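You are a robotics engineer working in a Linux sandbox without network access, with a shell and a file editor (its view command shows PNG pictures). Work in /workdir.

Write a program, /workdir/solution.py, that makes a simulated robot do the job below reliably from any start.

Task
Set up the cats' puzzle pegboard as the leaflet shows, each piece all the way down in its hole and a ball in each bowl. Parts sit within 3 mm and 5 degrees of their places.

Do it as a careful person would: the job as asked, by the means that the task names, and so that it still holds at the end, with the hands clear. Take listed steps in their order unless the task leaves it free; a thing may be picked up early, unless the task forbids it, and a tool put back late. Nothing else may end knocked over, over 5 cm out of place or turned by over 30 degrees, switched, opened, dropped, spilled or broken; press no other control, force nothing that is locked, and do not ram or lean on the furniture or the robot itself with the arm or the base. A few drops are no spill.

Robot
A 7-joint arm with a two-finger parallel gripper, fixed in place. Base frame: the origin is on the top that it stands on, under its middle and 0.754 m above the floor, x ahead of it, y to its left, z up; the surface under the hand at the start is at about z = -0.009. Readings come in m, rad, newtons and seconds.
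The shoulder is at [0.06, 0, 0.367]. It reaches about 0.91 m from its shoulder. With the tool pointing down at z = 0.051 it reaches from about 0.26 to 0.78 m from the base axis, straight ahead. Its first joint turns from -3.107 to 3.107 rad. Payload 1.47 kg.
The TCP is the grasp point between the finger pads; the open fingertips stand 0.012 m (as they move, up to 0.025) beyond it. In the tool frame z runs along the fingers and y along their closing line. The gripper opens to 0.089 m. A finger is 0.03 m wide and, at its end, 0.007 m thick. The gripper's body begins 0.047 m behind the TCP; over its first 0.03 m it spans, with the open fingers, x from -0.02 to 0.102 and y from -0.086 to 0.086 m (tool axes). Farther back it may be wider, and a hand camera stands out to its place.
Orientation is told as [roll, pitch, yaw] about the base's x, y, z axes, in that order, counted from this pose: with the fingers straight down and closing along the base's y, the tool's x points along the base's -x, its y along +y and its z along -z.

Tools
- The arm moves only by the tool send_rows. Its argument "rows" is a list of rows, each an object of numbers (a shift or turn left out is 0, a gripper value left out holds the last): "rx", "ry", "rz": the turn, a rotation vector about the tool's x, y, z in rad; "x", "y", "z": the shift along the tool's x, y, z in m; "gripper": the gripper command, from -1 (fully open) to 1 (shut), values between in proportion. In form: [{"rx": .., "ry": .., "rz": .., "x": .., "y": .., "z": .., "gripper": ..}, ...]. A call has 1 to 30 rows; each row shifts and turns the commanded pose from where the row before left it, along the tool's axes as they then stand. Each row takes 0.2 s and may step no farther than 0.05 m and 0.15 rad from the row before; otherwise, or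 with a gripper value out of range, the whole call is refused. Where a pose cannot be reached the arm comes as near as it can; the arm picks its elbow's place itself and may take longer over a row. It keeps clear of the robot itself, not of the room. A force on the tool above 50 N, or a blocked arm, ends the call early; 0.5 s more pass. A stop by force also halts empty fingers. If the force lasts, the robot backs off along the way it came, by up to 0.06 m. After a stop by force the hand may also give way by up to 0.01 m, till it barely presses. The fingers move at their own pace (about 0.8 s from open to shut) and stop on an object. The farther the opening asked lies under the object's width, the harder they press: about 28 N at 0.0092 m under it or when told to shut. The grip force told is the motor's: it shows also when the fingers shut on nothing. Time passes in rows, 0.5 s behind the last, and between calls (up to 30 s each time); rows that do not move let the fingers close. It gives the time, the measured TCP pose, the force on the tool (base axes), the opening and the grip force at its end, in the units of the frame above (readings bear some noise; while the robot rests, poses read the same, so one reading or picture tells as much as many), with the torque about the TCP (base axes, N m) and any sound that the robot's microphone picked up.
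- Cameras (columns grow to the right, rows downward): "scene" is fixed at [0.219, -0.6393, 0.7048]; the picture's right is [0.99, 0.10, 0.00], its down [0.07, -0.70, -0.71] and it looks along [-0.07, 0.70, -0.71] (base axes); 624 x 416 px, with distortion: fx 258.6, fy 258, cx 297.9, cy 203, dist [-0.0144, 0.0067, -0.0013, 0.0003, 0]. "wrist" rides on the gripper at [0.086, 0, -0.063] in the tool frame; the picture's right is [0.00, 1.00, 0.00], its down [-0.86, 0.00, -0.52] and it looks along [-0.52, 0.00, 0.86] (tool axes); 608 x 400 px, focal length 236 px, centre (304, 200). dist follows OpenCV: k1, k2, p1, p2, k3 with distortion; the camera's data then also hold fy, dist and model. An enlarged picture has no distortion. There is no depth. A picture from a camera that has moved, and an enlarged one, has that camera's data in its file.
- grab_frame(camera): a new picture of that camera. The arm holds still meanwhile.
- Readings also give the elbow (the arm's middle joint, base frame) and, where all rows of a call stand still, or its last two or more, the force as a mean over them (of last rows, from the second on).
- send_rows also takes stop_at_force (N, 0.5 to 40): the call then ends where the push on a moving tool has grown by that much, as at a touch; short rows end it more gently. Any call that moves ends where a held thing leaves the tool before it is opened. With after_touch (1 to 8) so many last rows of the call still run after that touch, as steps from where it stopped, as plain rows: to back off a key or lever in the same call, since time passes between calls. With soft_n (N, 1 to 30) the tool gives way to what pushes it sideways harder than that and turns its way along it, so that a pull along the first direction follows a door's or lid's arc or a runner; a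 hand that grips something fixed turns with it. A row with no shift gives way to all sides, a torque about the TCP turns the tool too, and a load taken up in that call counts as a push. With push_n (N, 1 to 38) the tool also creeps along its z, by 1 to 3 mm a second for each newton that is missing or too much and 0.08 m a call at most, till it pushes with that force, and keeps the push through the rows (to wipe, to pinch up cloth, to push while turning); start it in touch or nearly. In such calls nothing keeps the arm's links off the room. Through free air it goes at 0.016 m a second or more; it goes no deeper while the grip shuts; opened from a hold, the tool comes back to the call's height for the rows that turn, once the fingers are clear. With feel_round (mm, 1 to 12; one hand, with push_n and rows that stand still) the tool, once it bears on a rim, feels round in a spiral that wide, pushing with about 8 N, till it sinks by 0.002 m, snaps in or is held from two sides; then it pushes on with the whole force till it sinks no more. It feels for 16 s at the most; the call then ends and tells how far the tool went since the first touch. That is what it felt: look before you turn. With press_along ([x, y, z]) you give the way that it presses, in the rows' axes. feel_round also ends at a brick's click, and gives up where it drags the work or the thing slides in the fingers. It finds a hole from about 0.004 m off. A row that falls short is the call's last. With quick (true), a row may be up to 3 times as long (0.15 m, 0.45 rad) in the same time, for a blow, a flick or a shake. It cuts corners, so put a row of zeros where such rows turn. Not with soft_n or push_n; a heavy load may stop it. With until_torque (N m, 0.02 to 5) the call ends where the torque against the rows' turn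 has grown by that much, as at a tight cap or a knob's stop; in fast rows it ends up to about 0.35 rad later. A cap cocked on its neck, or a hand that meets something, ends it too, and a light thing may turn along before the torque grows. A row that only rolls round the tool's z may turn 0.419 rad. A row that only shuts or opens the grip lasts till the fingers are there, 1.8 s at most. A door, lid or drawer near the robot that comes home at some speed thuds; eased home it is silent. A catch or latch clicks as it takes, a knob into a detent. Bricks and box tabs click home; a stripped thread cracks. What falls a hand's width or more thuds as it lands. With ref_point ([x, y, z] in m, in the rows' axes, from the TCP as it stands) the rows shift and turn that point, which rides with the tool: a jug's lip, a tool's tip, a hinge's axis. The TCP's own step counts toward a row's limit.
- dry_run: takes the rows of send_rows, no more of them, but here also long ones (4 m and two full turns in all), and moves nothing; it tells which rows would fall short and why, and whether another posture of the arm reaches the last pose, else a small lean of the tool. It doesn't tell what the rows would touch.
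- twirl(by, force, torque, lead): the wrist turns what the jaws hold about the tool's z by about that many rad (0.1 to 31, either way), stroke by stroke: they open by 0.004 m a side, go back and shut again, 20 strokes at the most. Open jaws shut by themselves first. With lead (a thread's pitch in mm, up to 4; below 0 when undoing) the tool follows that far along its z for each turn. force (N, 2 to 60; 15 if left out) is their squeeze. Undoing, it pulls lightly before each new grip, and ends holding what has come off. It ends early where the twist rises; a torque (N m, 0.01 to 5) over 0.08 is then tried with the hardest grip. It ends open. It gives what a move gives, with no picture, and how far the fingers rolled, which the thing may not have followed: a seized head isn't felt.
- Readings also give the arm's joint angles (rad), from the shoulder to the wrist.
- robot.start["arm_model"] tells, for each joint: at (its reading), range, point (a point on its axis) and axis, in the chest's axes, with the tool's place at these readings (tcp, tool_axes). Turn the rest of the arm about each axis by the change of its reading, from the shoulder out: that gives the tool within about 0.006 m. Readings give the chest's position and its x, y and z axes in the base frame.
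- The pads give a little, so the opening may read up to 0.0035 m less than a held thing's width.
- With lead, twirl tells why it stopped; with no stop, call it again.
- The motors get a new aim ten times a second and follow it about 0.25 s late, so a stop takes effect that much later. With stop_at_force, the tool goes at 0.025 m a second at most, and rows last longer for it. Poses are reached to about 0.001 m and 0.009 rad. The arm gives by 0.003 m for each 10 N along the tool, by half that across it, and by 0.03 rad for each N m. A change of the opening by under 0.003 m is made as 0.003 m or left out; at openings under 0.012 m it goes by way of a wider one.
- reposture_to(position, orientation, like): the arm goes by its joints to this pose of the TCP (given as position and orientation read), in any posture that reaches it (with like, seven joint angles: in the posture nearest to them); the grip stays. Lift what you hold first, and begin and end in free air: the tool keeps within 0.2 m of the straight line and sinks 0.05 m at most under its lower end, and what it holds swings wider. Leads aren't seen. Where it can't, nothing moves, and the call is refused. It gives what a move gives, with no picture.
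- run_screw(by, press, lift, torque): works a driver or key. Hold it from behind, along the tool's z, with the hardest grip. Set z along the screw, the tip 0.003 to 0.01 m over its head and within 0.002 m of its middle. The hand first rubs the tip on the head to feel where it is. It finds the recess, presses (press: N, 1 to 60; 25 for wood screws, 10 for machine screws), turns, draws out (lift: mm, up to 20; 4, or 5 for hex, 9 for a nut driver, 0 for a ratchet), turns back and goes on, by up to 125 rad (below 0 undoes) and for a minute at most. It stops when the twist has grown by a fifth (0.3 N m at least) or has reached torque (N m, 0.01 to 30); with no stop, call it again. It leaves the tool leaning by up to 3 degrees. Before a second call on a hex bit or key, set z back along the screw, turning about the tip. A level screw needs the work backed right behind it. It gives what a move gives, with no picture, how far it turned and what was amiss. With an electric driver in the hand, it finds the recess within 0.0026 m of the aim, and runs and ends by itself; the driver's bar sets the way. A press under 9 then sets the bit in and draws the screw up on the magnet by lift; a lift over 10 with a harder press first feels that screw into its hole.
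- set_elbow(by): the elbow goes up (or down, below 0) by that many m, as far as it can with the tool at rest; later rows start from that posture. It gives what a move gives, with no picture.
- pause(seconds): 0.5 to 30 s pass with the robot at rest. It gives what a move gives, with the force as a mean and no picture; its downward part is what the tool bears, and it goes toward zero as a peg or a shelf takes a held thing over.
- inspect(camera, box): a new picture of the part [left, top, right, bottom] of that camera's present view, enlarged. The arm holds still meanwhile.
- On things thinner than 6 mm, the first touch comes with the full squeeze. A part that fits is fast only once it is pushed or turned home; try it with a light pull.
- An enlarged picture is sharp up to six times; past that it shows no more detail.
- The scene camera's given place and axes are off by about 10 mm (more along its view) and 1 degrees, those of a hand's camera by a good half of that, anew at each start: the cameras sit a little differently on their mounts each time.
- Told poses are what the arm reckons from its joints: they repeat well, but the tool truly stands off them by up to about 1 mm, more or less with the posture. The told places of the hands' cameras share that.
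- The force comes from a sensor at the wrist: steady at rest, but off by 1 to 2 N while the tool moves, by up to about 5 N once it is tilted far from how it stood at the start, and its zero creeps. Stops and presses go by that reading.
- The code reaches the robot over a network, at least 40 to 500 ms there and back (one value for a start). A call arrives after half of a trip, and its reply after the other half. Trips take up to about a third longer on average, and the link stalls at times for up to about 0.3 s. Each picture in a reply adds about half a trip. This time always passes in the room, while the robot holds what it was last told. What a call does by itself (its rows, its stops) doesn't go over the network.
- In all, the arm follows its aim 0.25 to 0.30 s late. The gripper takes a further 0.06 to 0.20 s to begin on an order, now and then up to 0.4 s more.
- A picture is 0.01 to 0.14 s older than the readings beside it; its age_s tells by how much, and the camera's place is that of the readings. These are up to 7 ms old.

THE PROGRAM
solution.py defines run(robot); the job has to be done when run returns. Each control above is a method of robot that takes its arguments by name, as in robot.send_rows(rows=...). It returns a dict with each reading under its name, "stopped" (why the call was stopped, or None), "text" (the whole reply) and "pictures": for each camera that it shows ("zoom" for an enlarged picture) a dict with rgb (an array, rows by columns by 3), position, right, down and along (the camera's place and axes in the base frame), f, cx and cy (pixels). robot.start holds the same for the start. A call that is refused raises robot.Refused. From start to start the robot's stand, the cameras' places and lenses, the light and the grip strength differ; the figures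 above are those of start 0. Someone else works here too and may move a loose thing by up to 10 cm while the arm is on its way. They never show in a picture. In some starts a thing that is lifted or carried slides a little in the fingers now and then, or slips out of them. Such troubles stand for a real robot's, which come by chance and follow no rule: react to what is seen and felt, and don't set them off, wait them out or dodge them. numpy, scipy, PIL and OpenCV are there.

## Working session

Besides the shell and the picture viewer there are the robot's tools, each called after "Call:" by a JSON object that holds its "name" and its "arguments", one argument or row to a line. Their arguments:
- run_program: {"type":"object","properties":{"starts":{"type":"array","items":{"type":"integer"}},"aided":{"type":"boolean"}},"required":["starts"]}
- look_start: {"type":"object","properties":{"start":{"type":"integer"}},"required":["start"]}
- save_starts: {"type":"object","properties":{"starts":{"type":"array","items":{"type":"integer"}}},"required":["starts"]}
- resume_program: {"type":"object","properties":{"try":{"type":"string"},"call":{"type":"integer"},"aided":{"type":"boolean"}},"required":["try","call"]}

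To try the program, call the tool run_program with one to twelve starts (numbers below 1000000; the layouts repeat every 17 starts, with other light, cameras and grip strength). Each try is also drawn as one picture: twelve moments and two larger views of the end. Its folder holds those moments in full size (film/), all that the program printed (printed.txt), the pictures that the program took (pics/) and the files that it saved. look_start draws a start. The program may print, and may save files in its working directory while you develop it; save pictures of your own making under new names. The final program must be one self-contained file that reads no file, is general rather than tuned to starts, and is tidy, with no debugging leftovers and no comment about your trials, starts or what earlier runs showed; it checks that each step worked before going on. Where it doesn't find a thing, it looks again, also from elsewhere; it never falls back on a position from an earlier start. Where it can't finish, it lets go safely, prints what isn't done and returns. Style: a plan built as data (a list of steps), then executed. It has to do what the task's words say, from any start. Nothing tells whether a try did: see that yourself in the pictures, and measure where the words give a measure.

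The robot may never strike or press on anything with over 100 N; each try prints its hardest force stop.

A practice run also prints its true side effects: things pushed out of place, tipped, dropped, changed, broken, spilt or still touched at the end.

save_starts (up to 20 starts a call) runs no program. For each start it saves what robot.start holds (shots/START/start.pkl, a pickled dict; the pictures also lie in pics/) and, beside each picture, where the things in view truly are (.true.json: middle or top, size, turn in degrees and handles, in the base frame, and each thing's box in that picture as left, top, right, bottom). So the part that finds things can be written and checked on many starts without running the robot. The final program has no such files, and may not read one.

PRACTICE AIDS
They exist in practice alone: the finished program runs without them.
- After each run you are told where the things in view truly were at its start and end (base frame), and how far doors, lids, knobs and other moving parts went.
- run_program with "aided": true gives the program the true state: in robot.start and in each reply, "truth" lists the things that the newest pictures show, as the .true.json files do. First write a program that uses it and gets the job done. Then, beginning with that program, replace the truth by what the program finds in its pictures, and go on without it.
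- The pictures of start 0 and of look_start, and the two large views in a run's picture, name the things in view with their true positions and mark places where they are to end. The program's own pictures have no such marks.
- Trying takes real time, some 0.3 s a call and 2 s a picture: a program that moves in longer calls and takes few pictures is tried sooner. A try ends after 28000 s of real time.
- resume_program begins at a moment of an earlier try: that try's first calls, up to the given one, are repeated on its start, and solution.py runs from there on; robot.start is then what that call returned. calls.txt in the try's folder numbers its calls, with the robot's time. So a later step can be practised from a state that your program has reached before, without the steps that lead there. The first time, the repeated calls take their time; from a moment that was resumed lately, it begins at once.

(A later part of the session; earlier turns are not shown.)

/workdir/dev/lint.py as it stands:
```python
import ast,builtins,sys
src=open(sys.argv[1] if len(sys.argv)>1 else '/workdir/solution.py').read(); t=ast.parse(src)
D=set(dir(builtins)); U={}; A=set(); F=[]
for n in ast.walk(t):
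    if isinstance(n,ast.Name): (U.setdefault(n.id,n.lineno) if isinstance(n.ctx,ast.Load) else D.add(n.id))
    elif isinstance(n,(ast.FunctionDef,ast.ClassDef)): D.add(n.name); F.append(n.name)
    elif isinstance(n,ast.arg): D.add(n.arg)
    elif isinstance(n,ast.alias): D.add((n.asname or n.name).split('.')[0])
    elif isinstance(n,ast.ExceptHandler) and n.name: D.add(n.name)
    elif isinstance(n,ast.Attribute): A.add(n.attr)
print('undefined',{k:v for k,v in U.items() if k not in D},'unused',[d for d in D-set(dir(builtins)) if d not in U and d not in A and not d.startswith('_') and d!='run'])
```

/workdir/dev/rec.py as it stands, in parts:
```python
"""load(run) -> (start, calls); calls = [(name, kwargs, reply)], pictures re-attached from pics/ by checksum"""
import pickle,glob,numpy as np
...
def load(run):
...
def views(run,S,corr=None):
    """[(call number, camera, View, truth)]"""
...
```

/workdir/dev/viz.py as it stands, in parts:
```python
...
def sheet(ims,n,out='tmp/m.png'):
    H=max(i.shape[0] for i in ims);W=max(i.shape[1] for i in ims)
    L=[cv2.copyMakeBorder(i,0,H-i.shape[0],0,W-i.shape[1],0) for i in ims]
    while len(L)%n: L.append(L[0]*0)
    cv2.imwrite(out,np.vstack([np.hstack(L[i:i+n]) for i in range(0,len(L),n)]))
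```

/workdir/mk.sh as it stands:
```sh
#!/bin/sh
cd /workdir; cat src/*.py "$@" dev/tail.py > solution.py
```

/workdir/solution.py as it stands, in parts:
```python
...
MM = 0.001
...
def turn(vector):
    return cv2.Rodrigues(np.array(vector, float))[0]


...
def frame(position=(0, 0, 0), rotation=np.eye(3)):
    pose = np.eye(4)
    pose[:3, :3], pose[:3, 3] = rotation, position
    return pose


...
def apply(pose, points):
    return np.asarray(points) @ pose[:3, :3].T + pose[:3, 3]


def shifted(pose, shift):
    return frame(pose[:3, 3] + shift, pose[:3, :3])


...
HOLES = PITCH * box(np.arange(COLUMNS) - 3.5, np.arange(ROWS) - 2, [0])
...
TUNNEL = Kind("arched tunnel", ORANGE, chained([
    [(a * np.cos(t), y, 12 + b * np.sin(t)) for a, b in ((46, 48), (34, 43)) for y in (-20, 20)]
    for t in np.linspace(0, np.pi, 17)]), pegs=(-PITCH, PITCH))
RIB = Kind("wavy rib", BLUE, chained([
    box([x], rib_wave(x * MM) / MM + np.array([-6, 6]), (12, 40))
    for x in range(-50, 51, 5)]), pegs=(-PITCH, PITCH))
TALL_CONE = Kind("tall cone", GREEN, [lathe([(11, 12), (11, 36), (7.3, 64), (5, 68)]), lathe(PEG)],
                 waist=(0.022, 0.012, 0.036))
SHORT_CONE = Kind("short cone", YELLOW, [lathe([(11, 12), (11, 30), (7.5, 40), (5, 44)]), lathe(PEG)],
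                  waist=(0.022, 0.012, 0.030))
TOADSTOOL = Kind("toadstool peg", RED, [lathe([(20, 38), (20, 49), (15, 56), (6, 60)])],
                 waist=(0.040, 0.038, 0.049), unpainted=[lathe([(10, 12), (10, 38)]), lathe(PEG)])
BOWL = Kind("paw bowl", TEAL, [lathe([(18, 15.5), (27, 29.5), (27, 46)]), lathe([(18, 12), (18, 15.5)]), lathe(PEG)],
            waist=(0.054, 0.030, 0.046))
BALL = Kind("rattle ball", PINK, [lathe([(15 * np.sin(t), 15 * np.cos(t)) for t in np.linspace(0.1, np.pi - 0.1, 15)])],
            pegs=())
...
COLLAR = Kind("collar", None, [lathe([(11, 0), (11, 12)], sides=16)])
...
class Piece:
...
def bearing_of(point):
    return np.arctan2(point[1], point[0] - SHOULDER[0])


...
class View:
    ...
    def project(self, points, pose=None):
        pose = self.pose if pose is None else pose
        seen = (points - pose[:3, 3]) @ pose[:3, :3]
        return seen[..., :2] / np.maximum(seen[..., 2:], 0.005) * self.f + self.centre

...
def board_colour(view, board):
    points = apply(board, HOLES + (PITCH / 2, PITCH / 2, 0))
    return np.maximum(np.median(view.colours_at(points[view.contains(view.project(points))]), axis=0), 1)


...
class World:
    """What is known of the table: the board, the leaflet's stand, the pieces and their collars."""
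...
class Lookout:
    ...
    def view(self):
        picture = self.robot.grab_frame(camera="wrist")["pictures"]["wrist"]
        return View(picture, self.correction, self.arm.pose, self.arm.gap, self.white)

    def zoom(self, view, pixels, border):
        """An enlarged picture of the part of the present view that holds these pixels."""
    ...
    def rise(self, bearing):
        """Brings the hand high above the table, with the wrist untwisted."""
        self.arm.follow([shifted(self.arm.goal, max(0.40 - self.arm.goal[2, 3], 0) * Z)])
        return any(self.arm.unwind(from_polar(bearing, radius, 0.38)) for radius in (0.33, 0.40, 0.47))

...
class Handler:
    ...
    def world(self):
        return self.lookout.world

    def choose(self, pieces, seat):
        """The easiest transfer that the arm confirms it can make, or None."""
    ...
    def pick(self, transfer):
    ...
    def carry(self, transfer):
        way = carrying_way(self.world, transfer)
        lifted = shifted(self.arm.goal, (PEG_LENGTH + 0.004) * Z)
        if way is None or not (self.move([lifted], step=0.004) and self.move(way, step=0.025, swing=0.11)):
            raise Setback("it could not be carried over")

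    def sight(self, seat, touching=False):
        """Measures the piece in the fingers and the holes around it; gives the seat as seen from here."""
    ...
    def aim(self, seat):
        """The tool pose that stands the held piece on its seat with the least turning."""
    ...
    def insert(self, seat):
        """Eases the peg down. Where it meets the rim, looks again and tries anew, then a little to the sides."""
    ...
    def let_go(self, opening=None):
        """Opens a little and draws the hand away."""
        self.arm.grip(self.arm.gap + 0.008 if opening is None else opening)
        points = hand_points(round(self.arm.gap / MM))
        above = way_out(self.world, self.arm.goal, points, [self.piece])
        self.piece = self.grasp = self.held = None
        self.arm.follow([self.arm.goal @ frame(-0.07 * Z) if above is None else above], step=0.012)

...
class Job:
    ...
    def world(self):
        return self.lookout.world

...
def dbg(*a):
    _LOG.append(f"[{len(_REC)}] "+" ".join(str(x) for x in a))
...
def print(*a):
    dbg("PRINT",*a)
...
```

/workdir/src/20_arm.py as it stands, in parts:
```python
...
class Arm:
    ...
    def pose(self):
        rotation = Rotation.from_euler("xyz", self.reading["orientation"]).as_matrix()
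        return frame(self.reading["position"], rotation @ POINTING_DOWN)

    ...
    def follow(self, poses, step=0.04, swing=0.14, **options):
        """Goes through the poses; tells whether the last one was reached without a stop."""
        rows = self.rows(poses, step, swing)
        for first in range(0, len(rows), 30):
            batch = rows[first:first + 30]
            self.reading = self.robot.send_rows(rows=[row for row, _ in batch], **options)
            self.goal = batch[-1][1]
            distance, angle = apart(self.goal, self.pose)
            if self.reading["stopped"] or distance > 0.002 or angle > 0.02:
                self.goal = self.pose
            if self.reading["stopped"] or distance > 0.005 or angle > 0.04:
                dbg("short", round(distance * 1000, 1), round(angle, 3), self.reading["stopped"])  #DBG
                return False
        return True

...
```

```bash
cd /workdir; sed -n '149,$p' runs/010_start6/log.txt | grep -v 'refused False' | cut -c1-170 | head -130; tail -2 runs/010_start6/log.txt; ls runs/010_start6/pics/*.png | wc -l
```

```text
[64] transfer wavy rib cost [0.08 0.02 0.01] pick [ 0.1   0.42  0.04 -0.15  0.08  1.07] drop [-0.05  0.17  0.05 -0.16  0.06  1.23]
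[68] measure wavy rib 0.94 [-0.6  1.1] 0.002
[70] gripped 0.0163 0.0162 28.5 [ 0.62  0.24 -0.08] [-0.3  0.1 -0.3]
[74] sight board [-0.1  0.4 -0.1] | [-1.4 -0.3 -0. ] [-0.  -0.  -0.3] 0.76 | [-3.5 -0.7 -3.9] [-0.   1.1 -0.4] 0.80 SLID
[75] poised [-0.1 -0.2 -0.2] [0.  0.2 0. ]
[76] short 11.0 0.006 stopped in row 8: the force on the tool changed by as much as was asked; the commanded pose now lies on the row's line, as far along as the tool got
[76] pushed 4 left 9.4 short 0.0 [-0.2  0. ] [-0.3  0.4 -0.3]
[78] sight board [-0.1  0.3 -0.3] | [ 0.4 -0.1  2.4] [-0.  -0.   0.1] 0.72 | [-1.4 -0.2  2.4] [-0.1  3.9  0.2] 0.80 SLID
[84] poised [-0.1 -0.6  0.2] [ 0.  -0.2  0.2]
[85] short 13.3 0.005 stopped in row 6: the force on the tool changed by as much as was asked; the commanded pose now lies on the row's line, as far along as the tool got
[85] pushed 4 left 11.8 short 0.0 [-0.1 -0.4] [-0.2  0.   0.1]
[87] sight board [-0.2  0.5 -0.2] | [0.2 0.3 0.2] [-0.1  0.  -0.2] 0.88 | [-0.   0.3  0.2] [-0.1  0.3 -0.2] 0.88 
[93] poised [ 0.4 -0.8  0.8] [-0.1 -0.3  0. ]
[94] short 13.1 0.006 stopped in row 5: the force on the tool changed by as much as was asked; the commanded pose now lies on the row's line, as far along as the tool got
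[94] pushed 4 left 11.7 short 0.0 [ 0.  -0.8] [-0.6 -0.4  0.7]
[97] poised [ 0.  -0.1  0.3] [0.  0.2 0.1]
[98] short 14.8 0.009 stopped in row 5: the force on the tool changed by as much as was asked; the commanded pose now lies on the row's line, as far along as the tool got
[98] pushed 4 left 12.8 short 0.0 [0.7 1.1] [0.5 0.3 0.1]
[104] poised [ 0.  -0.7  0. ] [-0.1 -0.3  0. ]
[105] short 2.3 0.006 stopped in row 16: the force on the tool changed by as much as was asked; the commanded pose now lies on the row's line, as far along as the tool go
[105] pushed 4 left 0.7 short 0.0 [-1.1 -1.1] [0.1 0.2 0.2]
[107] >> 257.4 ["out of reach, approached as far as the arm can: row 5 (row 5: the arm would meet the robot's body; short by 0."]
[107] short 20.2 0.002 None
[108] check wavy rib at column 2, row 1 [-0.1 -0.  -0.2] 0.89 [0.92 0.94]
[110] transfer wavy rib cost [0.1  0.21 0.01] pick [-1.33  0.44  0.04  0.1   0.14 -0.64] drop [-0.56  0.23  0.05 -0.03  0.17  0.16]
[114] measure wavy rib 0.93 [ 0.5 -0. ] 0.001
[114] gone paw bowl [0.473 0.164 0.   ] 0.10486665368080139 0.6994535519125683
[114] missing Counter({<<run_path>.Kind object at 0x7f6ff0bbe7b0>: 1})
[117] gripped 0.0168 0.0162 28.4 [0.43 0.32 0.1 ] [-0.1  0.3 -0. ]
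[121] sight board [-0.2 -0.4 -0.3] | [ 0.3 -0.1 -0. ] [-0.   0.  -0.1] 0.68 | [-2.8 -0.6 -2.5] [-0.   2.5 -0.1] 0.77 SLID
[123] poised [ 0.1 -0.1  0.2] [ 0.2  0.1 -0.3]
[124] short 12.3 0.006 stopped in row 7: the force on the tool changed by as much as was asked; the commanded pose now lies on the row's line, as far along as the tool go
[124] pushed 4 left 10.4 short 0.0 [-0.3 -0.2] [ 0.5  0.3 -0.2]
[126] sight board [-0.3  0.3 -0.3] | [1.3 0.9 1.5] [-0.1 -0.  -0.1] 0.81 | [1.7 1.  1.5] [-0.  -0.6 -0.1] 0.80 
[132] poised [ 0.2 -0.5 -0.3] [0.1 0.1 0.1]
[133] short 13.1 0.004 stopped in row 6: the force on the tool changed by as much as was asked; the commanded pose now lies on the row's line, as far along as the tool go
[133] pushed 4 left 11.0 short 0.0 [ 0.1 -0.2] [-0.4  0.3  0. ]
[135] sight board [-0.2  0.2 -0.5] | [0.5 0.3 0.7] [-0.  -0.  -0.1] 0.78 | [1.2 0.3 0.7] [-0.  -1.1 -0.2] 0.79 
[140] poised [0.3 0.2 0.5] [ 0.1  0.2 -0.1]
[141] short 13.4 0.006 stopped in row 6: the force on the tool changed by as much as was asked; the commanded pose now lies on the row's line, as far along as the tool go
[141] pushed 4 left 11.6 short 0.0 [0.2 0.2] [-0.2  0.3 -0.2]
[147] poised [0.6 0.3 0.6] [ 0.2  0.  -0.1]
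[148] short 13.9 0.003 stopped in row 5: the force on the tool changed by as much as was asked; the commanded pose now lies on the row's line, as far along as the tool go
[148] pushed 4 left 12.3 short 0.0 [ 1.9 -0.6] [0.  0.5 0.2]
[151] poised [ 0.2  0.2 -0.1] [ 0.1 -0.1 -0.1]
[152] short 12.7 0.002 stopped in row 6: the force on the tool changed by as much as was asked; the commanded pose now lies on the row's line, as far along as the tool go
[152] pushed 4 left 10.9 short 0.0 [-0.6  1.1] [0.1 0.5 0.7]
[154] sight board [-0.2  0.1 -0.5] | [ 0.5 -0.   1.1] [-0.  -0.  -0.1] 0.75 | [ 1.2 -0.   1.1] [-0.  -1.9 -0.2] 0.74 
[160] poised [ 0.6  0.1 -0.4] [ 0.  -0.1 -0.2]
[161] short 14.6 0.004 stopped in row 5: the force on the tool changed by as much as was asked; the commanded pose now lies on the row's line, as far along as the tool go
[161] pushed 4 left 12.5 short 0.0 [1.3 1.2] [-0.2  0.   0.2]
[164] poised [-0.   0.4 -0.1] [-0.  -0.   0.3]
[165] short 14.7 0.006 stopped in row 4: the force on the tool changed by as much as was asked; the commanded pose now lies on the row's line, as far along as the tool go
[165] pushed 4 left 13.3 short 0.0 [-1.4 -0.6] [0.1 0.3 0.2]
[171] poised [ 0.3  0.2 -0.4] [-0.4  0.1 -0.1]
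[172] short 8.4 0.007 stopped in row 10: the force on the tool changed by as much as was asked; the commanded pose now lies on the row's line, as far along as the tool go
[172] pushed 4 left 6.7 short 0.0 [0.  1.3] [ 1.  -0.4 -0.3]
[173] short 5.3 0.003 stopped in row 11: the force on the tool changed by as much as was asked; the commanded pose now lies on the row's line, as far along as the tool go
[173] pushed 9 left 1.7 short 0.0 [0.2 1.2] [ 0.2 -0.2  1.4]
[174] short 8.1 0.0 stopped in row 7: the force on the tool changed by as much as was asked; the commanded pose now lies on the row's line, as far along as the tool got
[174] pushed 16 left 1.7 short 0.0 [0.2 1.1] [0.8 0.  0.5]
[177] check wavy rib at column 4, row 3 [ 0.   0.2 -0.5] 0.84 [0.92 0.91]
[181] gone rattle ball [0.292 0.135 0.016] 0.15097102784273916 0.7702702702702703
[184] found paw bowl 0.8 [-0.3789  0.0296 -0.016 ] [0. 0. 1.]
[184] found rattle ball 1.0 [-0.2554 -0.1053 -0.    ] [0. 0. 1.]
[209] PRINT arched tunnel at column 7, row 1: no grasp reaches both a piece and its place
[211] transfer tall cone cost [0.   0.07 0.  ] pick [-1.48  0.3   0.04  0.    0.   -0.26] drop [-0.82  0.31  0.05  0.    0.    0.  ]
[215] measure tall cone 0.85 [ 0.3 -0.4] 0.0
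[217] gripped 0.0221 0.022 27.7 [0.06 0.5  0.08] [ 0.2  0.  -2.1]
[221] sight board [-0.6  0.5 -0.3] | [ 0.  -0.4 -0. ] [-0.  0. -0.] 0.88 | [-1.2 -0.4 -1.9] [-0.  -2.1  0. ] 0.88 SLID
[225] poised [ 0.1 -0.3 -0. ] [-0.  -0.  -0.1]
[226] short 11.2 0.0 stopped in row 7: the force on the tool changed by as much as was asked; the commanded pose now lies on the row's line, as far along as the tool got
[226] pushed 4 left 10.0 short 0.0 [0.4 0.3] [ 0.6  0.1 -0.1]
[228] sight board [-0.2  0.5 -0.3] | [1.9 0.4 2.1] [-0.  0. -0.] 0.84 | [1.2 0.5 2.1] [-0.1  3.9  0. ] 0.90 SLID
[231] poised [ 0.2 -0.4  0.3] [-0.1 -0.   0.1]
[232] short 0.7 0.002 stopped in row 14: the force on the tool changed by as much as was asked; the commanded pose now lies on the row's line, as far along as the tool go
[232] pushed 4 left -0.0 short 1.3 [ 0.4 -0.6] [0.3 0.3 0.6]
[235] check tall cone at column 6, row 5 [-0. -0.  0.] 0.98 [1.   0.88]
[237] transfer tall cone cost [0.   0.07 0.  ] pick [-1.67  0.4   0.04  0.    0.    0.26] drop [-0.99  0.29  0.05  0.    0.    0.26]
[241] measure tall cone 1.0 [ 0.1 -0.6] 0.0
[243] gripped 0.0221 0.022 28.3 [-0.08  0.22  0.33] [-0.3  0.3 -1.1]
[247] sight board [-0.3  0.1 -0.1] | [ 0.1 -0.4 -0. ] [ 0.  0. -0.] 0.87 | [-1.1 -0.5 -1.9] [ 0.  -1.9 -0. ] 0.88 SLID
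[251] poised [ 0.1 -0.1 -0.5] [-0.1  0.1  0. ]
[252] short 0.8 0.002 stopped in row 17: the force on the tool changed by as much as was asked; the commanded pose now lies on the row's line, as far along as the tool go
[252] pushed 4 left -0.7 short 0.0 [-0.8 -0.1] [0.  0.5 0.5]
[255] check tall cone at column 7, row 4 [-0.  -0.  -0.6] 1.0 [1.   0.88]
[257] transfer tall cone cost [0.   0.07 0.  ] pick [-1.59  0.35  0.04  0.    0.    0.26] drop [-1.05  0.34  0.05  0.    0.    0.  ]
[261] measure tall cone 1.0 [ 0.2 -0.3] 0.0
[263] gripped 0.0221 0.022 27.7 [-0.26  0.53  0.2 ] [ 0.3  0.6 -1.3]
[267] sight board [ 0.   0.6 -0.3] | [ 0.1  0.3 -0. ] [0. 0. 0.] 0.88 | [-1.4  0.1 -2. ] [ 0.  -2.1 -0. ] 0.86 SLID
[272] poised [0.2 0.4 0.3] [ 0.1 -0.1  0. ]
[273] short 10.9 0.003 stopped in row 7: the force on the tool changed by as much as was asked; the commanded pose now lies on the row's line, as far along as the tool go
[273] pushed 4 left 9.8 short 0.0 [0.1 0.2] [-0.2  0.5  0.5]
[275] sight board [-0.2  0.  -0.4] | [ 2.2 -0.   2.2] [-0.  0.  0.] 0.80 | [ 1.5 -0.1  2.2] [-0.   4.1 -0. ] 0.90 SLID
[277] poised [-0.4 -0.   0. ] [ 0.2  0.1 -0.1]
[278] pushed 4 left 0.9 short 0.5 [ 0.4 -0.2] [-0.6  0.8  3. ]
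[281] check tall cone at column 8, row 5 [-0.  0.  0.] 1.0 [1.   0.88]
[283] transfer short cone cost [0.33 0.07 0.  ] pick [-1.75  0.32  0.04  0.    0.    0.  ] drop [-0.71  0.27  0.05  0.    0.   -0.79]
[287] measure short cone 0.97 [-0.5 -0.3] 0.0
[290] gripped 0.0221 0.022 28.3 [0.18 0.51 0.37] [-0.3  0.3 -0.1]
[294] sight board [-0.2  0.5  0.1] | [-0.5 -0.3 -0. ] [ 0.  0. -0.] 0.72 | [-1.8 -0.2 -1.7] [ 0.  -0.7 -0. ] 0.71 SLID
[296] poised [-0.1 -0.  -0. ] [0.1 0.  0.1]
[297] short 10.3 0.003 stopped in row 9: the force on the tool changed by as much as was asked; the commanded pose now lies on the row's line, as far along as the tool go
[297] pushed 4 left 9.5 short 0.0 [-0.2  0.1] [-0.1  0.5  0.9]
[299] sight board [-0.6  0.5 -0.1] | [ 2.1 -0.1  2.3] [ 0.  0. -0.] 0.71 | [ 1.6 -0.2  2.3] [-0.   2.8 -0. ] 0.70 
[303] poised [-0.3 -0.2  0.4] [ 0.1 -0.  -0.1]
[304] short 13.7 0.003 stopped in row 6: the force on the tool changed by as much as was asked; the commanded pose now lies on the row's line, as far along as the tool go
[304] pushed 4 left 11.7 short 0.0 [ 0.  -0.8] [0.  0.1 0.1]
[306] sight board [-0.5  0.3 -0.2] | [ 0.8 -0.1  0.3] [0. 0. 0.] 0.71 | [0.5 0.1 0.3] [-0.   2.4 -0. ] 0.73 
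[312] poised [ 0.1 -0.2 -0.3] [ 0.1 -0.  -0.1]
[313] short 14.5 0.003 stopped in row 4: the force on the tool changed by as much as was asked; the commanded pose now lies on the row's line, as far along as the tool go
[313] pushed 4 left 12.8 short 0.0 [ 0.2 -0.4] [0.2 0.4 0.5]
[317] poised [-0.1  0.2  0.2] [-0.1 -0.4 -0. ]
[318] short 14.4 0.008 stopped in row 5: the force on the tool changed by as much as was asked; the commanded pose now lies on the row's line, as far along as the tool go
[318] pushed 4 left 12.5 short 0.0 [ 0.4 -1. ] [ 0.3 -0.1  0.4]
[323] poised [-0.2 -0.1  0.1] [-0.3  0.3  0. ]
[324] short 15.4 0.006 stopped in row 4: the force on the tool changed by as much as was asked; the commanded pose now lies on the row's line, as far along as the tool go
[324] pushed 4 left 13.9 short 0.0 [-0.4  1.3] [0.5 0.5 0.5]
[326] sight board [-0.3  0.1 -0.3] | [-1.2  0.4 -2. ] [-0.  0. -0.] 0.72 | [-1.5  0.4 -2. ] [-0.   0.9 -0. ] 0.73 
[332] poised [-0.7  0.1  0.4] [ 0.1  0.1 -0. ]
[333] short 11.5 0.003 stopped in row 8: the force on the tool changed by as much as was asked; the commanded pose now lies on the row's line, as far along as the tool go
[333] pushed 4 left 10.6 short 0.0 [1.1 0.1] [0.5 0.1 0.9]
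[335] poised [-0.1 -0.3 -0.3] [0.1 0.1 0. ]
[336] short 11.8 0.003 stopped in row 7: the force on the tool changed by as much as was asked; the commanded pose now lies on the row's line, as far along as the tool go
[336] pushed 4 left 10.2 short 0.0 [-0.3  0.1] [ 1.2  0.2 -0.3]
[341] poised [ 0.2  0.2 -0. ] [0.1 0.1 0. ]
[342] short 13.7 0.001 stopped in row 6: the force on the tool changed by as much as was asked; the commanded pose now lies on the row's line, as far along as the tool go
[342] pushed 4 left 11.7 short 0.0 [1.2 1.2] [-0.1  0.7  0.7]
[346] poised [ 0.1 -0.3 -0.1] [ 0. -0.  0.]
[347] short 11.5 0.001 stopped in row 8: the force on the tool changed by as much as was asked; the commanded pose now lies on the row's line, as far along as the tool go
[705] PRINT Not done: ['arched tunnel at column 7, row 1', 'short cone at column 5, row 4', 'short cone at column 8, row 3']
[705] real 1681 cpu 339
124
```

```bash
cd /workdir && sed -n '149,$p' runs/010_start6/log.txt | grep -v 'refused False' | sed -n '131,$p' | grep -v 'stopped in row' | grep -v poised | cut -c1-150 | head -120
```

```text
[347] pushed 4 left 10.2 short 0.0 [-0.5 -0.5] [-0.1  0.6  1.1]
[349] sight board [-0.2  0.5 -0.5] | [ 0.8 -0.   1.6] [ 0.  0. -0.] 0.72 | [0.3 0.1 1.6] [-0.   2.5 -0. ] 0.71 
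[356] pushed 4 left 12.8 short 0.0 [-0.4 -2.7] [0.4 0.4 0.6]
[360] pushed 4 left 13.5 short 0.0 [-0.2  2.9] [0.1 0.1 0.1]
[367] pushed 4 left 13.4 short 0.0 [ 2.9 -1.5] [-0.2  0.4  0.7]
[371] pushed 4 left 13.5 short 0.0 [-2.5  1.2] [0.2 0.2 0.3]
[373] sight board [-0.4  0.2 -0.4] | [-1.1 -0.1 -1.3] [-0.  0.  0.] 0.64 | [-1.4 -0.1 -1.3] [-0.   1.1  0. ] 0.65 
[376] pushed 4 left 12.0 short 0.0 [2.1 1.5] [ 0.1 -0.2  0.8]
[383] pushed 4 left 12.0 short 0.0 [-2.  -1.6] [0.2 0.1 0.7]
[387] PRINT short cone at column 5, row 4: its peg did not find the hole
[391] found short cone 0.72 [0.0105 0.0331 0.044 ] [-0. -0. -1.]
[393] transfer short cone cost [0.33 0.07 0.  ] pick [-1.66  0.27  0.04  0.    0.    0.26] drop [-0.9   0.24  0.05  0.    0.    0.  ]
[397] measure short cone 0.96 [ 0.  -0.2] 0.0
[399] gripped 0.0221 0.022 27.9 [0.19 0.26 0.38] [ 0.  -0.1 -0.1]
[403] sight board [ 0.1  0.2 -0.4] | [ 0.2  0.2 -0. ] [-0.  0. -0.] 0.82 | [-1.   0.  -1.2] [ 0.  -0.2 -0. ] 0.79 
[409] pushed 4 left 1.0 short 0.0 [-0.1 -0.6] [0.  0.7 0.7]
[412] check short cone at column 6, row 3 [-0.  -0.  -0.2] 1.0 [1.   0.81]
[412] gone short cone [ 0.262 -0.163  0.06 ] 0.1859622451494325 1.0
[412] found short cone 0.99 [0.028  0.0279 0.0109] [ 0.1 -1.   0. ]
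[414] transfer short cone cost [0.33 0.07 0.  ] pick [-1.81  0.38  0.04  0.    0.    0.26] drop [-1.18  0.27  0.05  0.    0.    0.52]
[418] measure short cone 0.99 [-0.7 -0.7] 0.0
[421] gripped 0.0216 0.022 27.9 [-0.07  0.33  0.32] [ 0.5 -0.1 -0.1]
[425] sight board [ 0.3 -0.1 -0.1] | [-1.6 -0.2  0. ] [-0. -0. -0.] 0.72 | [-0.9 -0.2  0.3] [ 0.  -1.3  0. ] 0.74 
[428] pushed 4 left 9.3 short 0.0 [0.  0.8] [-0.2  0.2 -0.1]
[430] sight board [ 0.1  0.  -0.4] | [ 2.3 -0.   2.5] [0. 0. 0.] 0.75 | [ 1.6 -0.   2.5] [0.  1.7 0. ] 0.67 
[435] pushed 4 left 10.4 short 1.1 [ 1.  -0.4] [ 0.2  0.2 -0.1]
[437] sight board [ 0.3  0.2 -0.2] | [0.9 0.4 0.8] [-0.  0.  0.] 0.68 | [0.1 0.3 0.8] [-0.   1.9 -0. ] 0.70 
[440] pushed 4 left 12.1 short 1.9 [-0.3  0.3] [0.3 0.2 0.3]
[443] pushed 4 left 10.6 short 1.9 [ 1.4 -0.8] [0.3 0.  0.6]
[450] pushed 4 left 12.0 short 1.9 [-1.1  1.4] [-0.1  0.4  0.5]
[452] sight board [ 0.1  0.1 -0.4] | [-1.7 -0.2 -2. ] [0. 0. 0.] 0.65 | [-2.  -0.2 -2. ] [0.  0.4 0. ] 0.65 
[455] pushed 4 left 11.3 short 0.0 [1.2 0.4] [-0.1  0.5  0.4]
[458] pushed 4 left 11.4 short 0.0 [-1.7 -0.5] [0.4 0.5 0.7]
[465] pushed 4 left 11.3 short 0.0 [0.1 1.5] [-0.2  0.2  0.7]
[471] pushed 4 left 10.6 short 0.0 [ 0.3 -0.5] [-0.1  0.5  0.5]
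[473] sight board [ 0.1  0.1 -0.2] | [1.6 0.1 1.7] [ 0.  0. -0.] 0.73 | [ 0.8 -0.2  1.7] [ 0.   2.2 -0. ] 0.78 
[477] pushed 4 left 10.8 short 1.6 [ 2.1 -1.3] [-0.5  0.8  1. ]
[480] pushed 4 left 11.9 short 1.6 [-2.3  1.2] [-0.1  0.1  0.5]
[487] pushed 4 left 12.1 short 1.6 [2.2 0.8] [0.1 0.5 0.3]
[491] pushed 4 left 11.8 short 1.6 [-2.8 -1.6] [-0.1  0.3  0.2]
[493] sight board [ 0.1  0.  -0.4] | [-1.6 -0.  -1.5] [ 0.  0. -0.] 0.66 | [-1.9 -0.  -1.5] [0.  0.5 0. ] 0.66 
[498] pushed 4 left 12.1 short 0.1 [0.8 2.5] [0.3 0.5 0.4]
[501] pushed 4 left 11.8 short 0.1 [-0.1 -2.6] [-0.4  0.7  0.4]
[505] PRINT short cone at column 8, row 3: its peg did not find the hole
[509] gone short cone [ 0.248 -0.175  0.027] 0.28243181440565324 0.6792452830188679
[509] found short cone 0.82 [ 0.1349 -0.0029 -0.012 ] [0. 0. 1.]
[509] found short cone 1.0 [ 0.0832 -0.0001  0.0202] [ 0.9  -0.27 -0.33]
[511] transfer short cone cost [0.33 0.   0.  ] pick [-1.18  0.27  0.05  0.    0.    0.52] drop [-0.71  0.27  0.05  0.    0.   -0.79]
[515] measure short cone 0.75 [-3.7 -0.5] 0.0
[517] gripped 0.0221 0.022 27.9 [-1.01 -0.76  0.33] [ 0.3 -1.3  0. ]
[521] sight board [-0.3  1.  -0. ] | [-1.4 -0.4  0. ] [-0. -0. -0.] 0.58 | [ 3.  -0.5  5.1] [ 0.  -9.2 -0. ] 0.82 SLID
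[527] pushed 4 left 14.4 short 5.6 [ 1.5 -0.6] [-0.4  0.6  4.2]
[529] sight board [-0.2  0.6 -0.2] | [-0.4  0.1 -8.2] [-0. -0. -0.] 0.29 | [-5.3  0.7 -8.2] [-0.  -9.8 -0. ] 0.40 SLID
[536] pushed 4 left 4.3 short 0.9 [ 0.1 -0.7] [ 0.  -0.8  2.4]
[537] pushed 9 left 2.6 short 0.9 [ 0.1 -1.9] [-1.8 -2.8  8.7]
[538] pushed 16 left 2.6 short 0.9 [ 0.4 -1.8] [-3.3 -2.2 14.7]
[540] short 6.0 0.001 None
[541] check short cone at column 5, row 4 [0. 0. 2.] 0.0 [0.   0.72]
[541] gone short cone [ 0.262 -0.175  0.004] 0.0 0.660377358490566
[541] found short cone 0.99 [-0.0074 -0.0044  0.011 ] [ 0.1 -1.   0. ]
[541] PRINT short cone at column 8, row 3: no grasp reaches both a piece and its place
[543] transfer toadstool peg cost [0.   0.   0.01] pick [0.28 0.28 0.05 0.   0.   0.  ] drop [-0.38  0.23  0.06  0.    0.    1.31]
[547] measure toadstool peg 1.0 [0.4 0.1] 0.0
[550] gripped 0.0396 0.04 26.9 [0.17 0.4  0.72] [-0.5 -0.6  0.6]
[554] sight board [ 0.1  0.6 -0.2] | [-0.3 -0.2 -0. ] [ 0. -0.  0.] 0.73 | [-0.3 -0.2 -1.3] [ 0.  -1.2 -0. ] 0.75 
[558] pushed 4 left 0.6 short 0.0 [ 0.5 -0. ] [0.1 0.5 0.5]
[561] check toadstool peg at column 3, row 3 [-0.  -0.   0.3] 1.0 [1. 1.]
[563] transfer paw bowl cost [0. 0. 0.] pick [0.36 0.36 0.05 0.   0.   0.  ] drop [-0.08  0.26  0.05  0.    0.    0.  ]
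[567] measure paw bowl 0.91 [0.9 0.7] 0.0
[569] gripped 0.0533 0.054 28.2 [ 0.02 -0.03  0.31] [ 0.5 -0.3 -0.1]
[573] sight board [-0.5  0.9 -0.1] | [-0.6  0.2 -0. ] [-0. -0. -0.] 0.87 | [-2.9  0.2 -1.2] [-0.   2.2 -0. ] 0.85 SLID
[579] pushed 4 left 10.6 short 0.0 [-0.   0.8] [0.1 0.2 0.6]
[581] sight board [-0.3  0.4 -0.3] | [ 2.7 -1.2  1.1] [ 0.  -0.1  0. ] 0.79 | [ 3.3 -0.6  1.1] [ 0.  -3.2  0. ] 0.80 SLID
[586] pushed 4 left 11.8 short 0.0 [0.4 0. ] [0.3 0.1 0.6]
[588] sight board [-0.5  0.6 -0.4] | [-0.5 -0.  -0. ] [-0.  0. -0.] 0.82 | [-0.5 -0.  -0. ] [-0.   0.1 -0. ] 0.82 
[591] pushed 4 left 12.0 short 0.0 [ 0.3 -0.8] [0.4 0.3 0.5]
[595] pushed 4 left 1.1 short 0.0 [ 1.3 -0.2] [0.1 0.3 0.2]
[598] check paw bowl at column 1, row 3 [ 0.   0.1 -0.6] 0.71 [0.99 0.92]
[600] transfer paw bowl cost [0. 0. 0.] pick [0.11 0.33 0.05 0.   0.   0.  ] drop [-0.19  0.33  0.05  0.    0.    0.  ]
[604] measure paw bowl 1.0 [0.8 0.3] 0.0
[606] gripped 0.0535 0.054 28.0 [-0.22  0.45  0.34] [ 0.2 -0.1  0.4]
[610] sight board [-0.1  0.8 -0.1] | [ 0.5  0.1 -0. ] [ 0. -0. -0.] 0.77 | [-1.9 -0.2 -1.5] [0. 2. 0.] 0.77 SLID
[616] pushed 4 left 10.1 short 0.0 [-0.2 -0.1] [-0.1  0.2  0.3]
[618] sight board [-0.3  0.8 -0.2] | [1.6 0.2 1.7] [ 0. -0.  0.] 0.68 | [3.1 0.7 1.7] [ 0.  -3.1  0. ] 0.66 SLID
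[621] pushed 4 left 11.7 short 0.0 [ 0.9 -0.3] [0.3 0.3 0.2]
[623] sight board [-0.1  0.6 -0.1] | [-0.4 -0.1  0.3] [0. 0. 0.] 0.60 | [-0.5 -0.1  0.3] [ 0.  -0.3  0. ] 0.61 
[627] pushed 4 left 11.7 short 0.0 [ 0.4 -0.1] [0.9 0.3 0.2]
[634] pushed 4 left 1.1 short 0.0 [1.1 0. ] [0.2 0.9 0.7]
[637] check paw bowl at column 1, row 5 [-0.  -0.1 -0.4] 0.69 [1.   0.95]
[639] transfer paw bowl cost [0. 0. 0.] pick [0.38 0.44 0.05 0.   0.   0.  ] drop [-0.44  0.31  0.05  0.    0.    0.26]
[643] measure paw bowl 0.69 [1.9 1.7] 0.0
[643] gone wavy rib [ 0.228 -0.009  0.004] 0.3431505367455893 0.893491124260355
[643] missing Counter({<<run_path>.Kind object at 0x7f6ff0c02490>: 1})
[645] gripped 0.0533 0.054 27.7 [0.02 0.39 0.43] [ 0.  -0.1  0.8]
[649] sight board [-0.3  1.  -0.3] | [-0.3 -0.4 -0. ] [ 0. -0. -0.] 0.80 | [-3.5 -0.1 -1.8] [ 0.   2.1 -0. ] 0.80 SLID
[651] pushed 4 left 10.7 short 0.0 [ 0.1 -0.8] [0.2 0.6 0.1]
[653] sight board [-0.1  0.7 -0.5] | [ 2.1 -0.2  1.1] [ 0.  -0.1 -0. ] 0.73 | [ 2.5 -0.1  1.1] [ 0.  -1.8  0. ] 0.73 
[656] pushed 4 left 1.0 short 0.0 [0.9 0.3] [-0.3  0.4  0.4]
[659] check paw bowl at column 3, row 5 [-0.  -0.1 -0.2] 0.64 [1.   0.95]
[659] found wavy rib 0.62 [-0.0998 -0.0809 -0.012 ] [0. 0. 1.]
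[661] transfer rattle ball cost [0.   0.   0.47] pick [0.61 0.33 0.03 0.   0.   0.  ] drop [-0.08  0.26  0.08  0.    0.    0.  ]
[665] measure rattle ball 1.0 [0.3 0.5] 0.0
[667] gripped 0.0295 0.03 27.2 [0.14 0.35 0.12] [ 0.4 -0.2 -0. ]
[673] check rattle ball at column 1, row 3 [0. 0. 0.] 0.0 [0. 0.]
[675] transfer rattle ball cost [0.   0.   0.47] pick [0.67 0.38 0.03 0.   0.   0.  ] drop [-0.19  0.33  0.08  0.    0.    0.  ]
[679] measure rattle ball 1.0 [ 0.  -0.5] 0.0
[681] gripped 0.0295 0.03 27.9 [-0.32  1.01  0.97] [-0.1  0.1  0.4]
[687] check rattle ball at column 1, row 5 [0. 0. 0.] 0.0 [0. 0.]
[689] transfer rattle ball cost [0.   0.   0.47] pick [0.52 0.27 0.03 0.   0.   0.  ] drop [-0.44  0.31  0.08  0.    0.    0.  ]
[693] measure rattle ball 1.0 [-0.3 -0.2] 0.0
[695] gripped 0.0295 0.03 27.4 [-0.48  0.62  0.39] [ 0.7 -0.2  0.4]
[701] check rattle ball at column 3, row 5 [0. 0. 0.] 0.0 [0. 0.]
[701] gone short cone [ 0.194 -0.206  0.036] 0.3236998950733858 0.6415094339622641
[701] found short cone 0.99 [0.0338 0.0504 0.0109] [ 0.1 -1.   0. ]
[705] PRINT Not done: ['arched tunnel at column 7, row 1', 'short cone at column 5, row 4', 'short cone at column 8, row 3']
[705] real 1681 cpu 339
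```

```bash
cd /workdir && cat > dev/show.py <<'E'
"""show.py run call... : montage of the pictures taken at or right before these recorder call numbers"""
import sys; sys.path[:0]=['.','dev']
import rec,viz,cv2,glob
run=glob.glob('runs/'+sys.argv[1]+'*')[0]; sc=float(sys.argv[2]); start,calls=rec.load(run); ims=[]
for c in map(int,sys.argv[3:]):
    i=c-1
    while not(isinstance(calls[i][2],dict) and calls[i][2].get('pictures')): i-=1
    im=list(calls[i][2]['pictures'].values())[0]['rgb'][...,::-1].copy(); im=cv2.resize(im,None,fx=sc,fy=sc,interpolation=cv2.INTER_AREA); cv2.putText(im,str(i+1),(3,14),0,.5,(0,0,255),1); ims.append(im)
viz.sheet(ims,min(len(ims),int(3/sc)))
E
python dev/show.py 010 0.75 73 74 78 121 221 294 299 306
```

```text
(no output)
```

View /workdir/tmp/m.png

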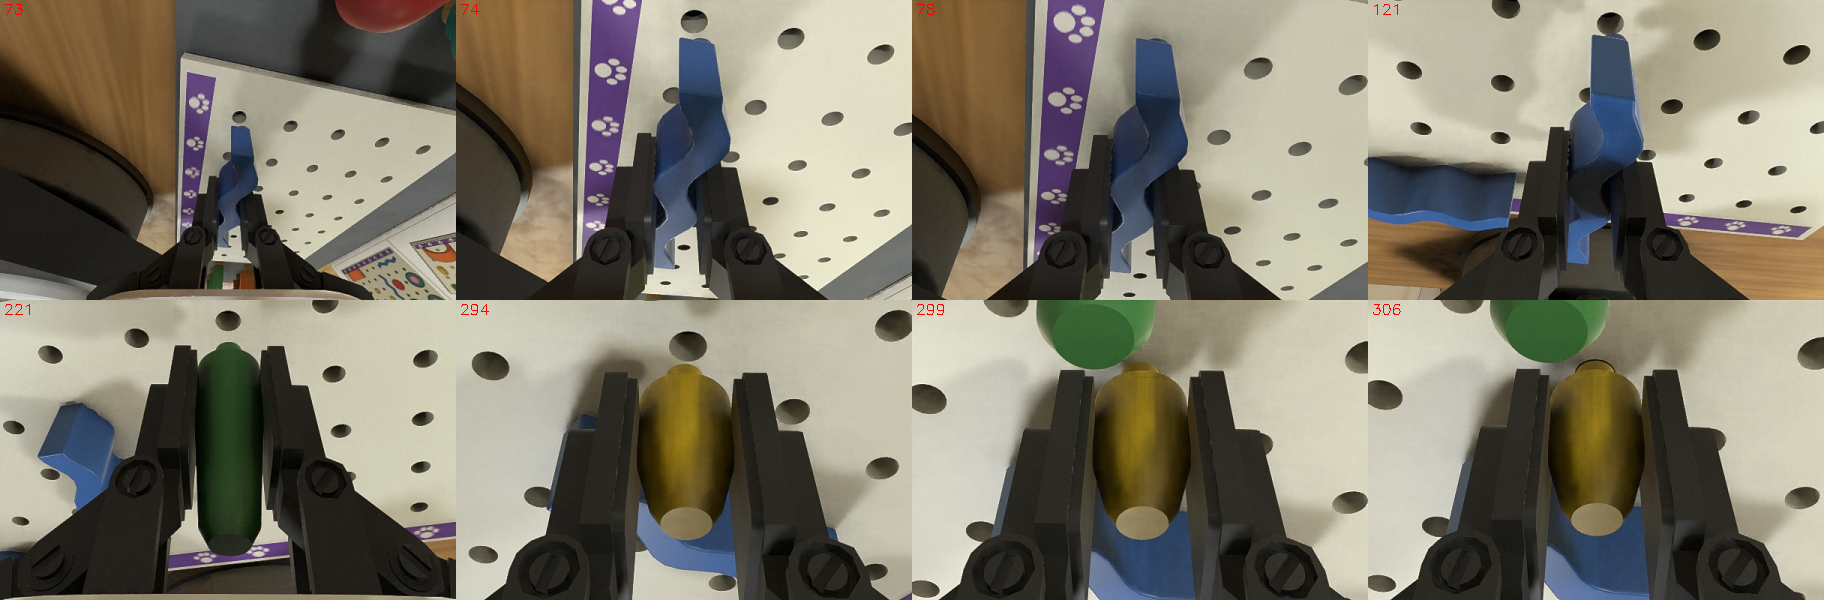

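```bash
cd /workdir && sed -i '/dbg(kind.name, np.sort/d' src/45_leaflet.py && python - <<'E'
p='/workdir/src/20_arm.py'; s=open(p).read()
s=s.replace('''                dbg("short", round(distance * 1000, 1), round(angle, 3), self.reading["stopped"])  #DBG''','''                if "as much as" not in str(self.reading["stopped"]): dbg("short", round(distance * 1000, 1), round(angle, 3), self.reading["stopped"])  #DBG''')
open(p,'w').write(s)
import sys; sys.path[:0]=['.','dev']
import solution as S, rec
V,board,start=rec.views('runs/010_start6',S); print(S.board_colour(V[0][2],board)/S.CREAM)
E
cat > dev/e6.py <<'E'
def fake(job,x,white):
    L=job.lookout; x=np.array(x); L.correction=x[:6]; L.white=np.array(white); b=frame(x[6:9],turn(x[9]*Z)); L.world=World(b,b@frame((.1261,.2543,.039),turn(1.0675*X)))
    for k,u,v in [(RIB,.28,.1),(RIB,-.28,.1),(TUNNEL,.28,.035)]+[(TALL_CONE,u,-.037) for u in(.22,.28,.34)]+[(SHORT_CONE,u,-.1) for u in(.22,.28,.34)]+[(BOWL,-.228,.03),(BOWL,-.304,-.015),(BOWL,-.38,.03),(TOADSTOOL,-.225,-.045)]+[(BALL,u,-.105) for u in(-.255,-.317,-.379)]:
        p=Piece(k,b@frame((u,v,-.016 if k is not BALL else 0))); L.world.pieces.append(p); L.world.collars+=[Piece(COLLAR,p.pose@frame(a*X)) for a in k.pegs]
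    L.rise(bearing_of(b[:3,3]))
def run(robot):
    job=Job(robot); fake(job,[-0.0004,-0.0024,-0.014,-0.0074,0.0046,-0.0056,0.24,-0.1363,0.0162,-2.1548],WHITE)
    H=job.handler; arm=H.arm
    for kind,h in ((SHORT_CONE,27),(TOADSTOOL,12),(BOWL,4)):
        seat=job.world.board@frame(HOLES[h]-.012*Z)
        tr=H.choose([p for p in job.world.pieces if p.kind is kind],seat); H.pick(tr); H.lookout.zoom(v:=H.lookout.view(),v.project(apply(H.piece.pose,kind.corners)),25); H.carry(tr)
        held=H.held; seen=H.sight(seat); H.held=held; home=H.aim(seen); R=(home@held)[:3,:3]
        def state(): return f"{(R.T@(arm.pose@held-seen)[:3,3]/MM).round(1)} F{(R.T@arm.force).round(1)}"
        for o in [(0,0),(.7,0),(-.7,0),(0,.7),(0,-.7),(1.4,0),(-1.4,0),(0,1.4),(0,-1.4),(2.1,0),(-2.1,0)]:
            p=shifted(home,R@np.array([*o,0])*MM+.015*Z); arm.follow([p],step=.004); s0=state()[:-16]
            q=shifted(p,-.006*Z); arm.follow([q]*4,step=.0015); dbg('PRINT',kind.name,o,s0,'->',state())
            arm.follow([p],step=.004)
        H.sight(seat); H.held=held
        p=shifted(home,R@X*.015+.015*Z); arm.follow([p],step=.004)
        for d in (5,7,9,11,13):
            arm.follow([shifted(p,-d*MM*Z)]*4,step=.001); dbg('PRINT press',d,state())
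        arm.follow([shifted(home,.02*Z)],step=.004); H.sight(seat)
        try: H.insert(seat)
        except Setback as e: dbg(e)
        H.let_go(); tr.piece.pose=seat
PROBES=PROBES[:2]
E
```

```text
[201.46615601 204.0585862  196.59913132]
```

```bash
cd /workdir && echo "WHITE=[201.5,204,196.6]" >> dev/e6.py && ./mk.sh dev/e6.py && python dev/lint.py
```

```text
undefined {} unused []
```

Call:
{"name": "run_program", "arguments": {
  "starts": [6],
  "aided": true
}}

```text
start 6: the program ran to its end; ended at 277 s after 220 calls; force stops 0; side effects: none; picture: runs/011_start6/film.png
truly, at the start (base frame, m): wavy rib middle [0.477, 0.042, 0.02], turned -123.0 degrees; wavy rib middle [0.169, -0.425, 0.02], turned -123.0 degrees; short cone middle [0.035, -0.265, 0.022], turned -123.0 degrees; short cone middle [0.002, -0.315, 0.022], turned -123.0 degrees; short cone middle [-0.031, -0.365, 0.022], turned -123.0 degrees; paw bowl middle [0.39, 0.037, 0.023], turned -123.0 degrees; paw bowl middle [0.395, 0.126, 0.023], turned -123.0 degrees; paw bowl middle [0.474, 0.164, 0.023], turned -123.0 degrees; arched tunnel middle [0.115, -0.389, 0.03], turned -123.0 degrees; tall cone middle [0.088, -0.3, 0.034], turned -123.0 degrees; tall cone middle [0.055, -0.35, 0.034], turned -123.0 degrees; tall cone middle [0.022, -0.4, 0.034], turned -123.0 degrees; toadstool peg middle [0.326, 0.076, 0.03], turned -123.0 degrees; rattle ball middle [0.292, 0.134, 0.016], turned -123.0 degrees; rattle ball middle [0.327, 0.186, 0.016], turned -123.0 degrees; rattle ball middle [0.361, 0.238, 0.016], turned -123.0 degrees
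truly, at the end (base frame, m): wavy rib middle [0.477, 0.042, 0.02], turned -123.0 degrees; wavy rib middle [0.169, -0.425, 0.02], turned -123.0 degrees; short cone middle [0.035, -0.265, 0.022], turned -123.0 degrees; short cone middle [0.002, -0.315, 0.022], turned -123.0 degrees; short cone middle [0.207, -0.187, 0.026], turned -87.0 degrees; paw bowl middle [0.384, -0.064, 0.027], turned -133.0 degrees; paw bowl middle [0.395, 0.126, 0.023], turned -123.0 degrees; paw bowl middle [0.474, 0.164, 0.023], turned -123.0 degrees; arched tunnel middle [0.115, -0.389, 0.03], turned -123.0 degrees; tall cone middle [0.088, -0.3, 0.034], turned -123.0 degrees; tall cone middle [0.055, -0.35, 0.034], turned -123.0 degrees; tall cone middle [0.022, -0.4, 0.034], turned -123.0 degrees; toadstool peg middle [0.273, -0.087, 0.034], turned -123.0 degrees; rattle ball middle [0.292, 0.134, 0.016], turned -123.0 degrees; rattle ball middle [0.327, 0.186, 0.016], turned -123.0 degrees; rattle ball middle [0.361, 0.238, 0.016], turned -123.0 degrees
[195] PRINT press 7 [17.4  0.3 11.9] F[-1.1 -0.7 12.4]
[196] PRINT press 9 [17.7  0.1  8.6] F[-0.3  2.3 17.1]
[197] PRINT press 11 [17.1  0.2  6.1] F[ 1.8  2.5 22.8]
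[198] PRINT press 13 [13.5 -0.3  1. ] F[ 1.2  1.1 20.3]
```

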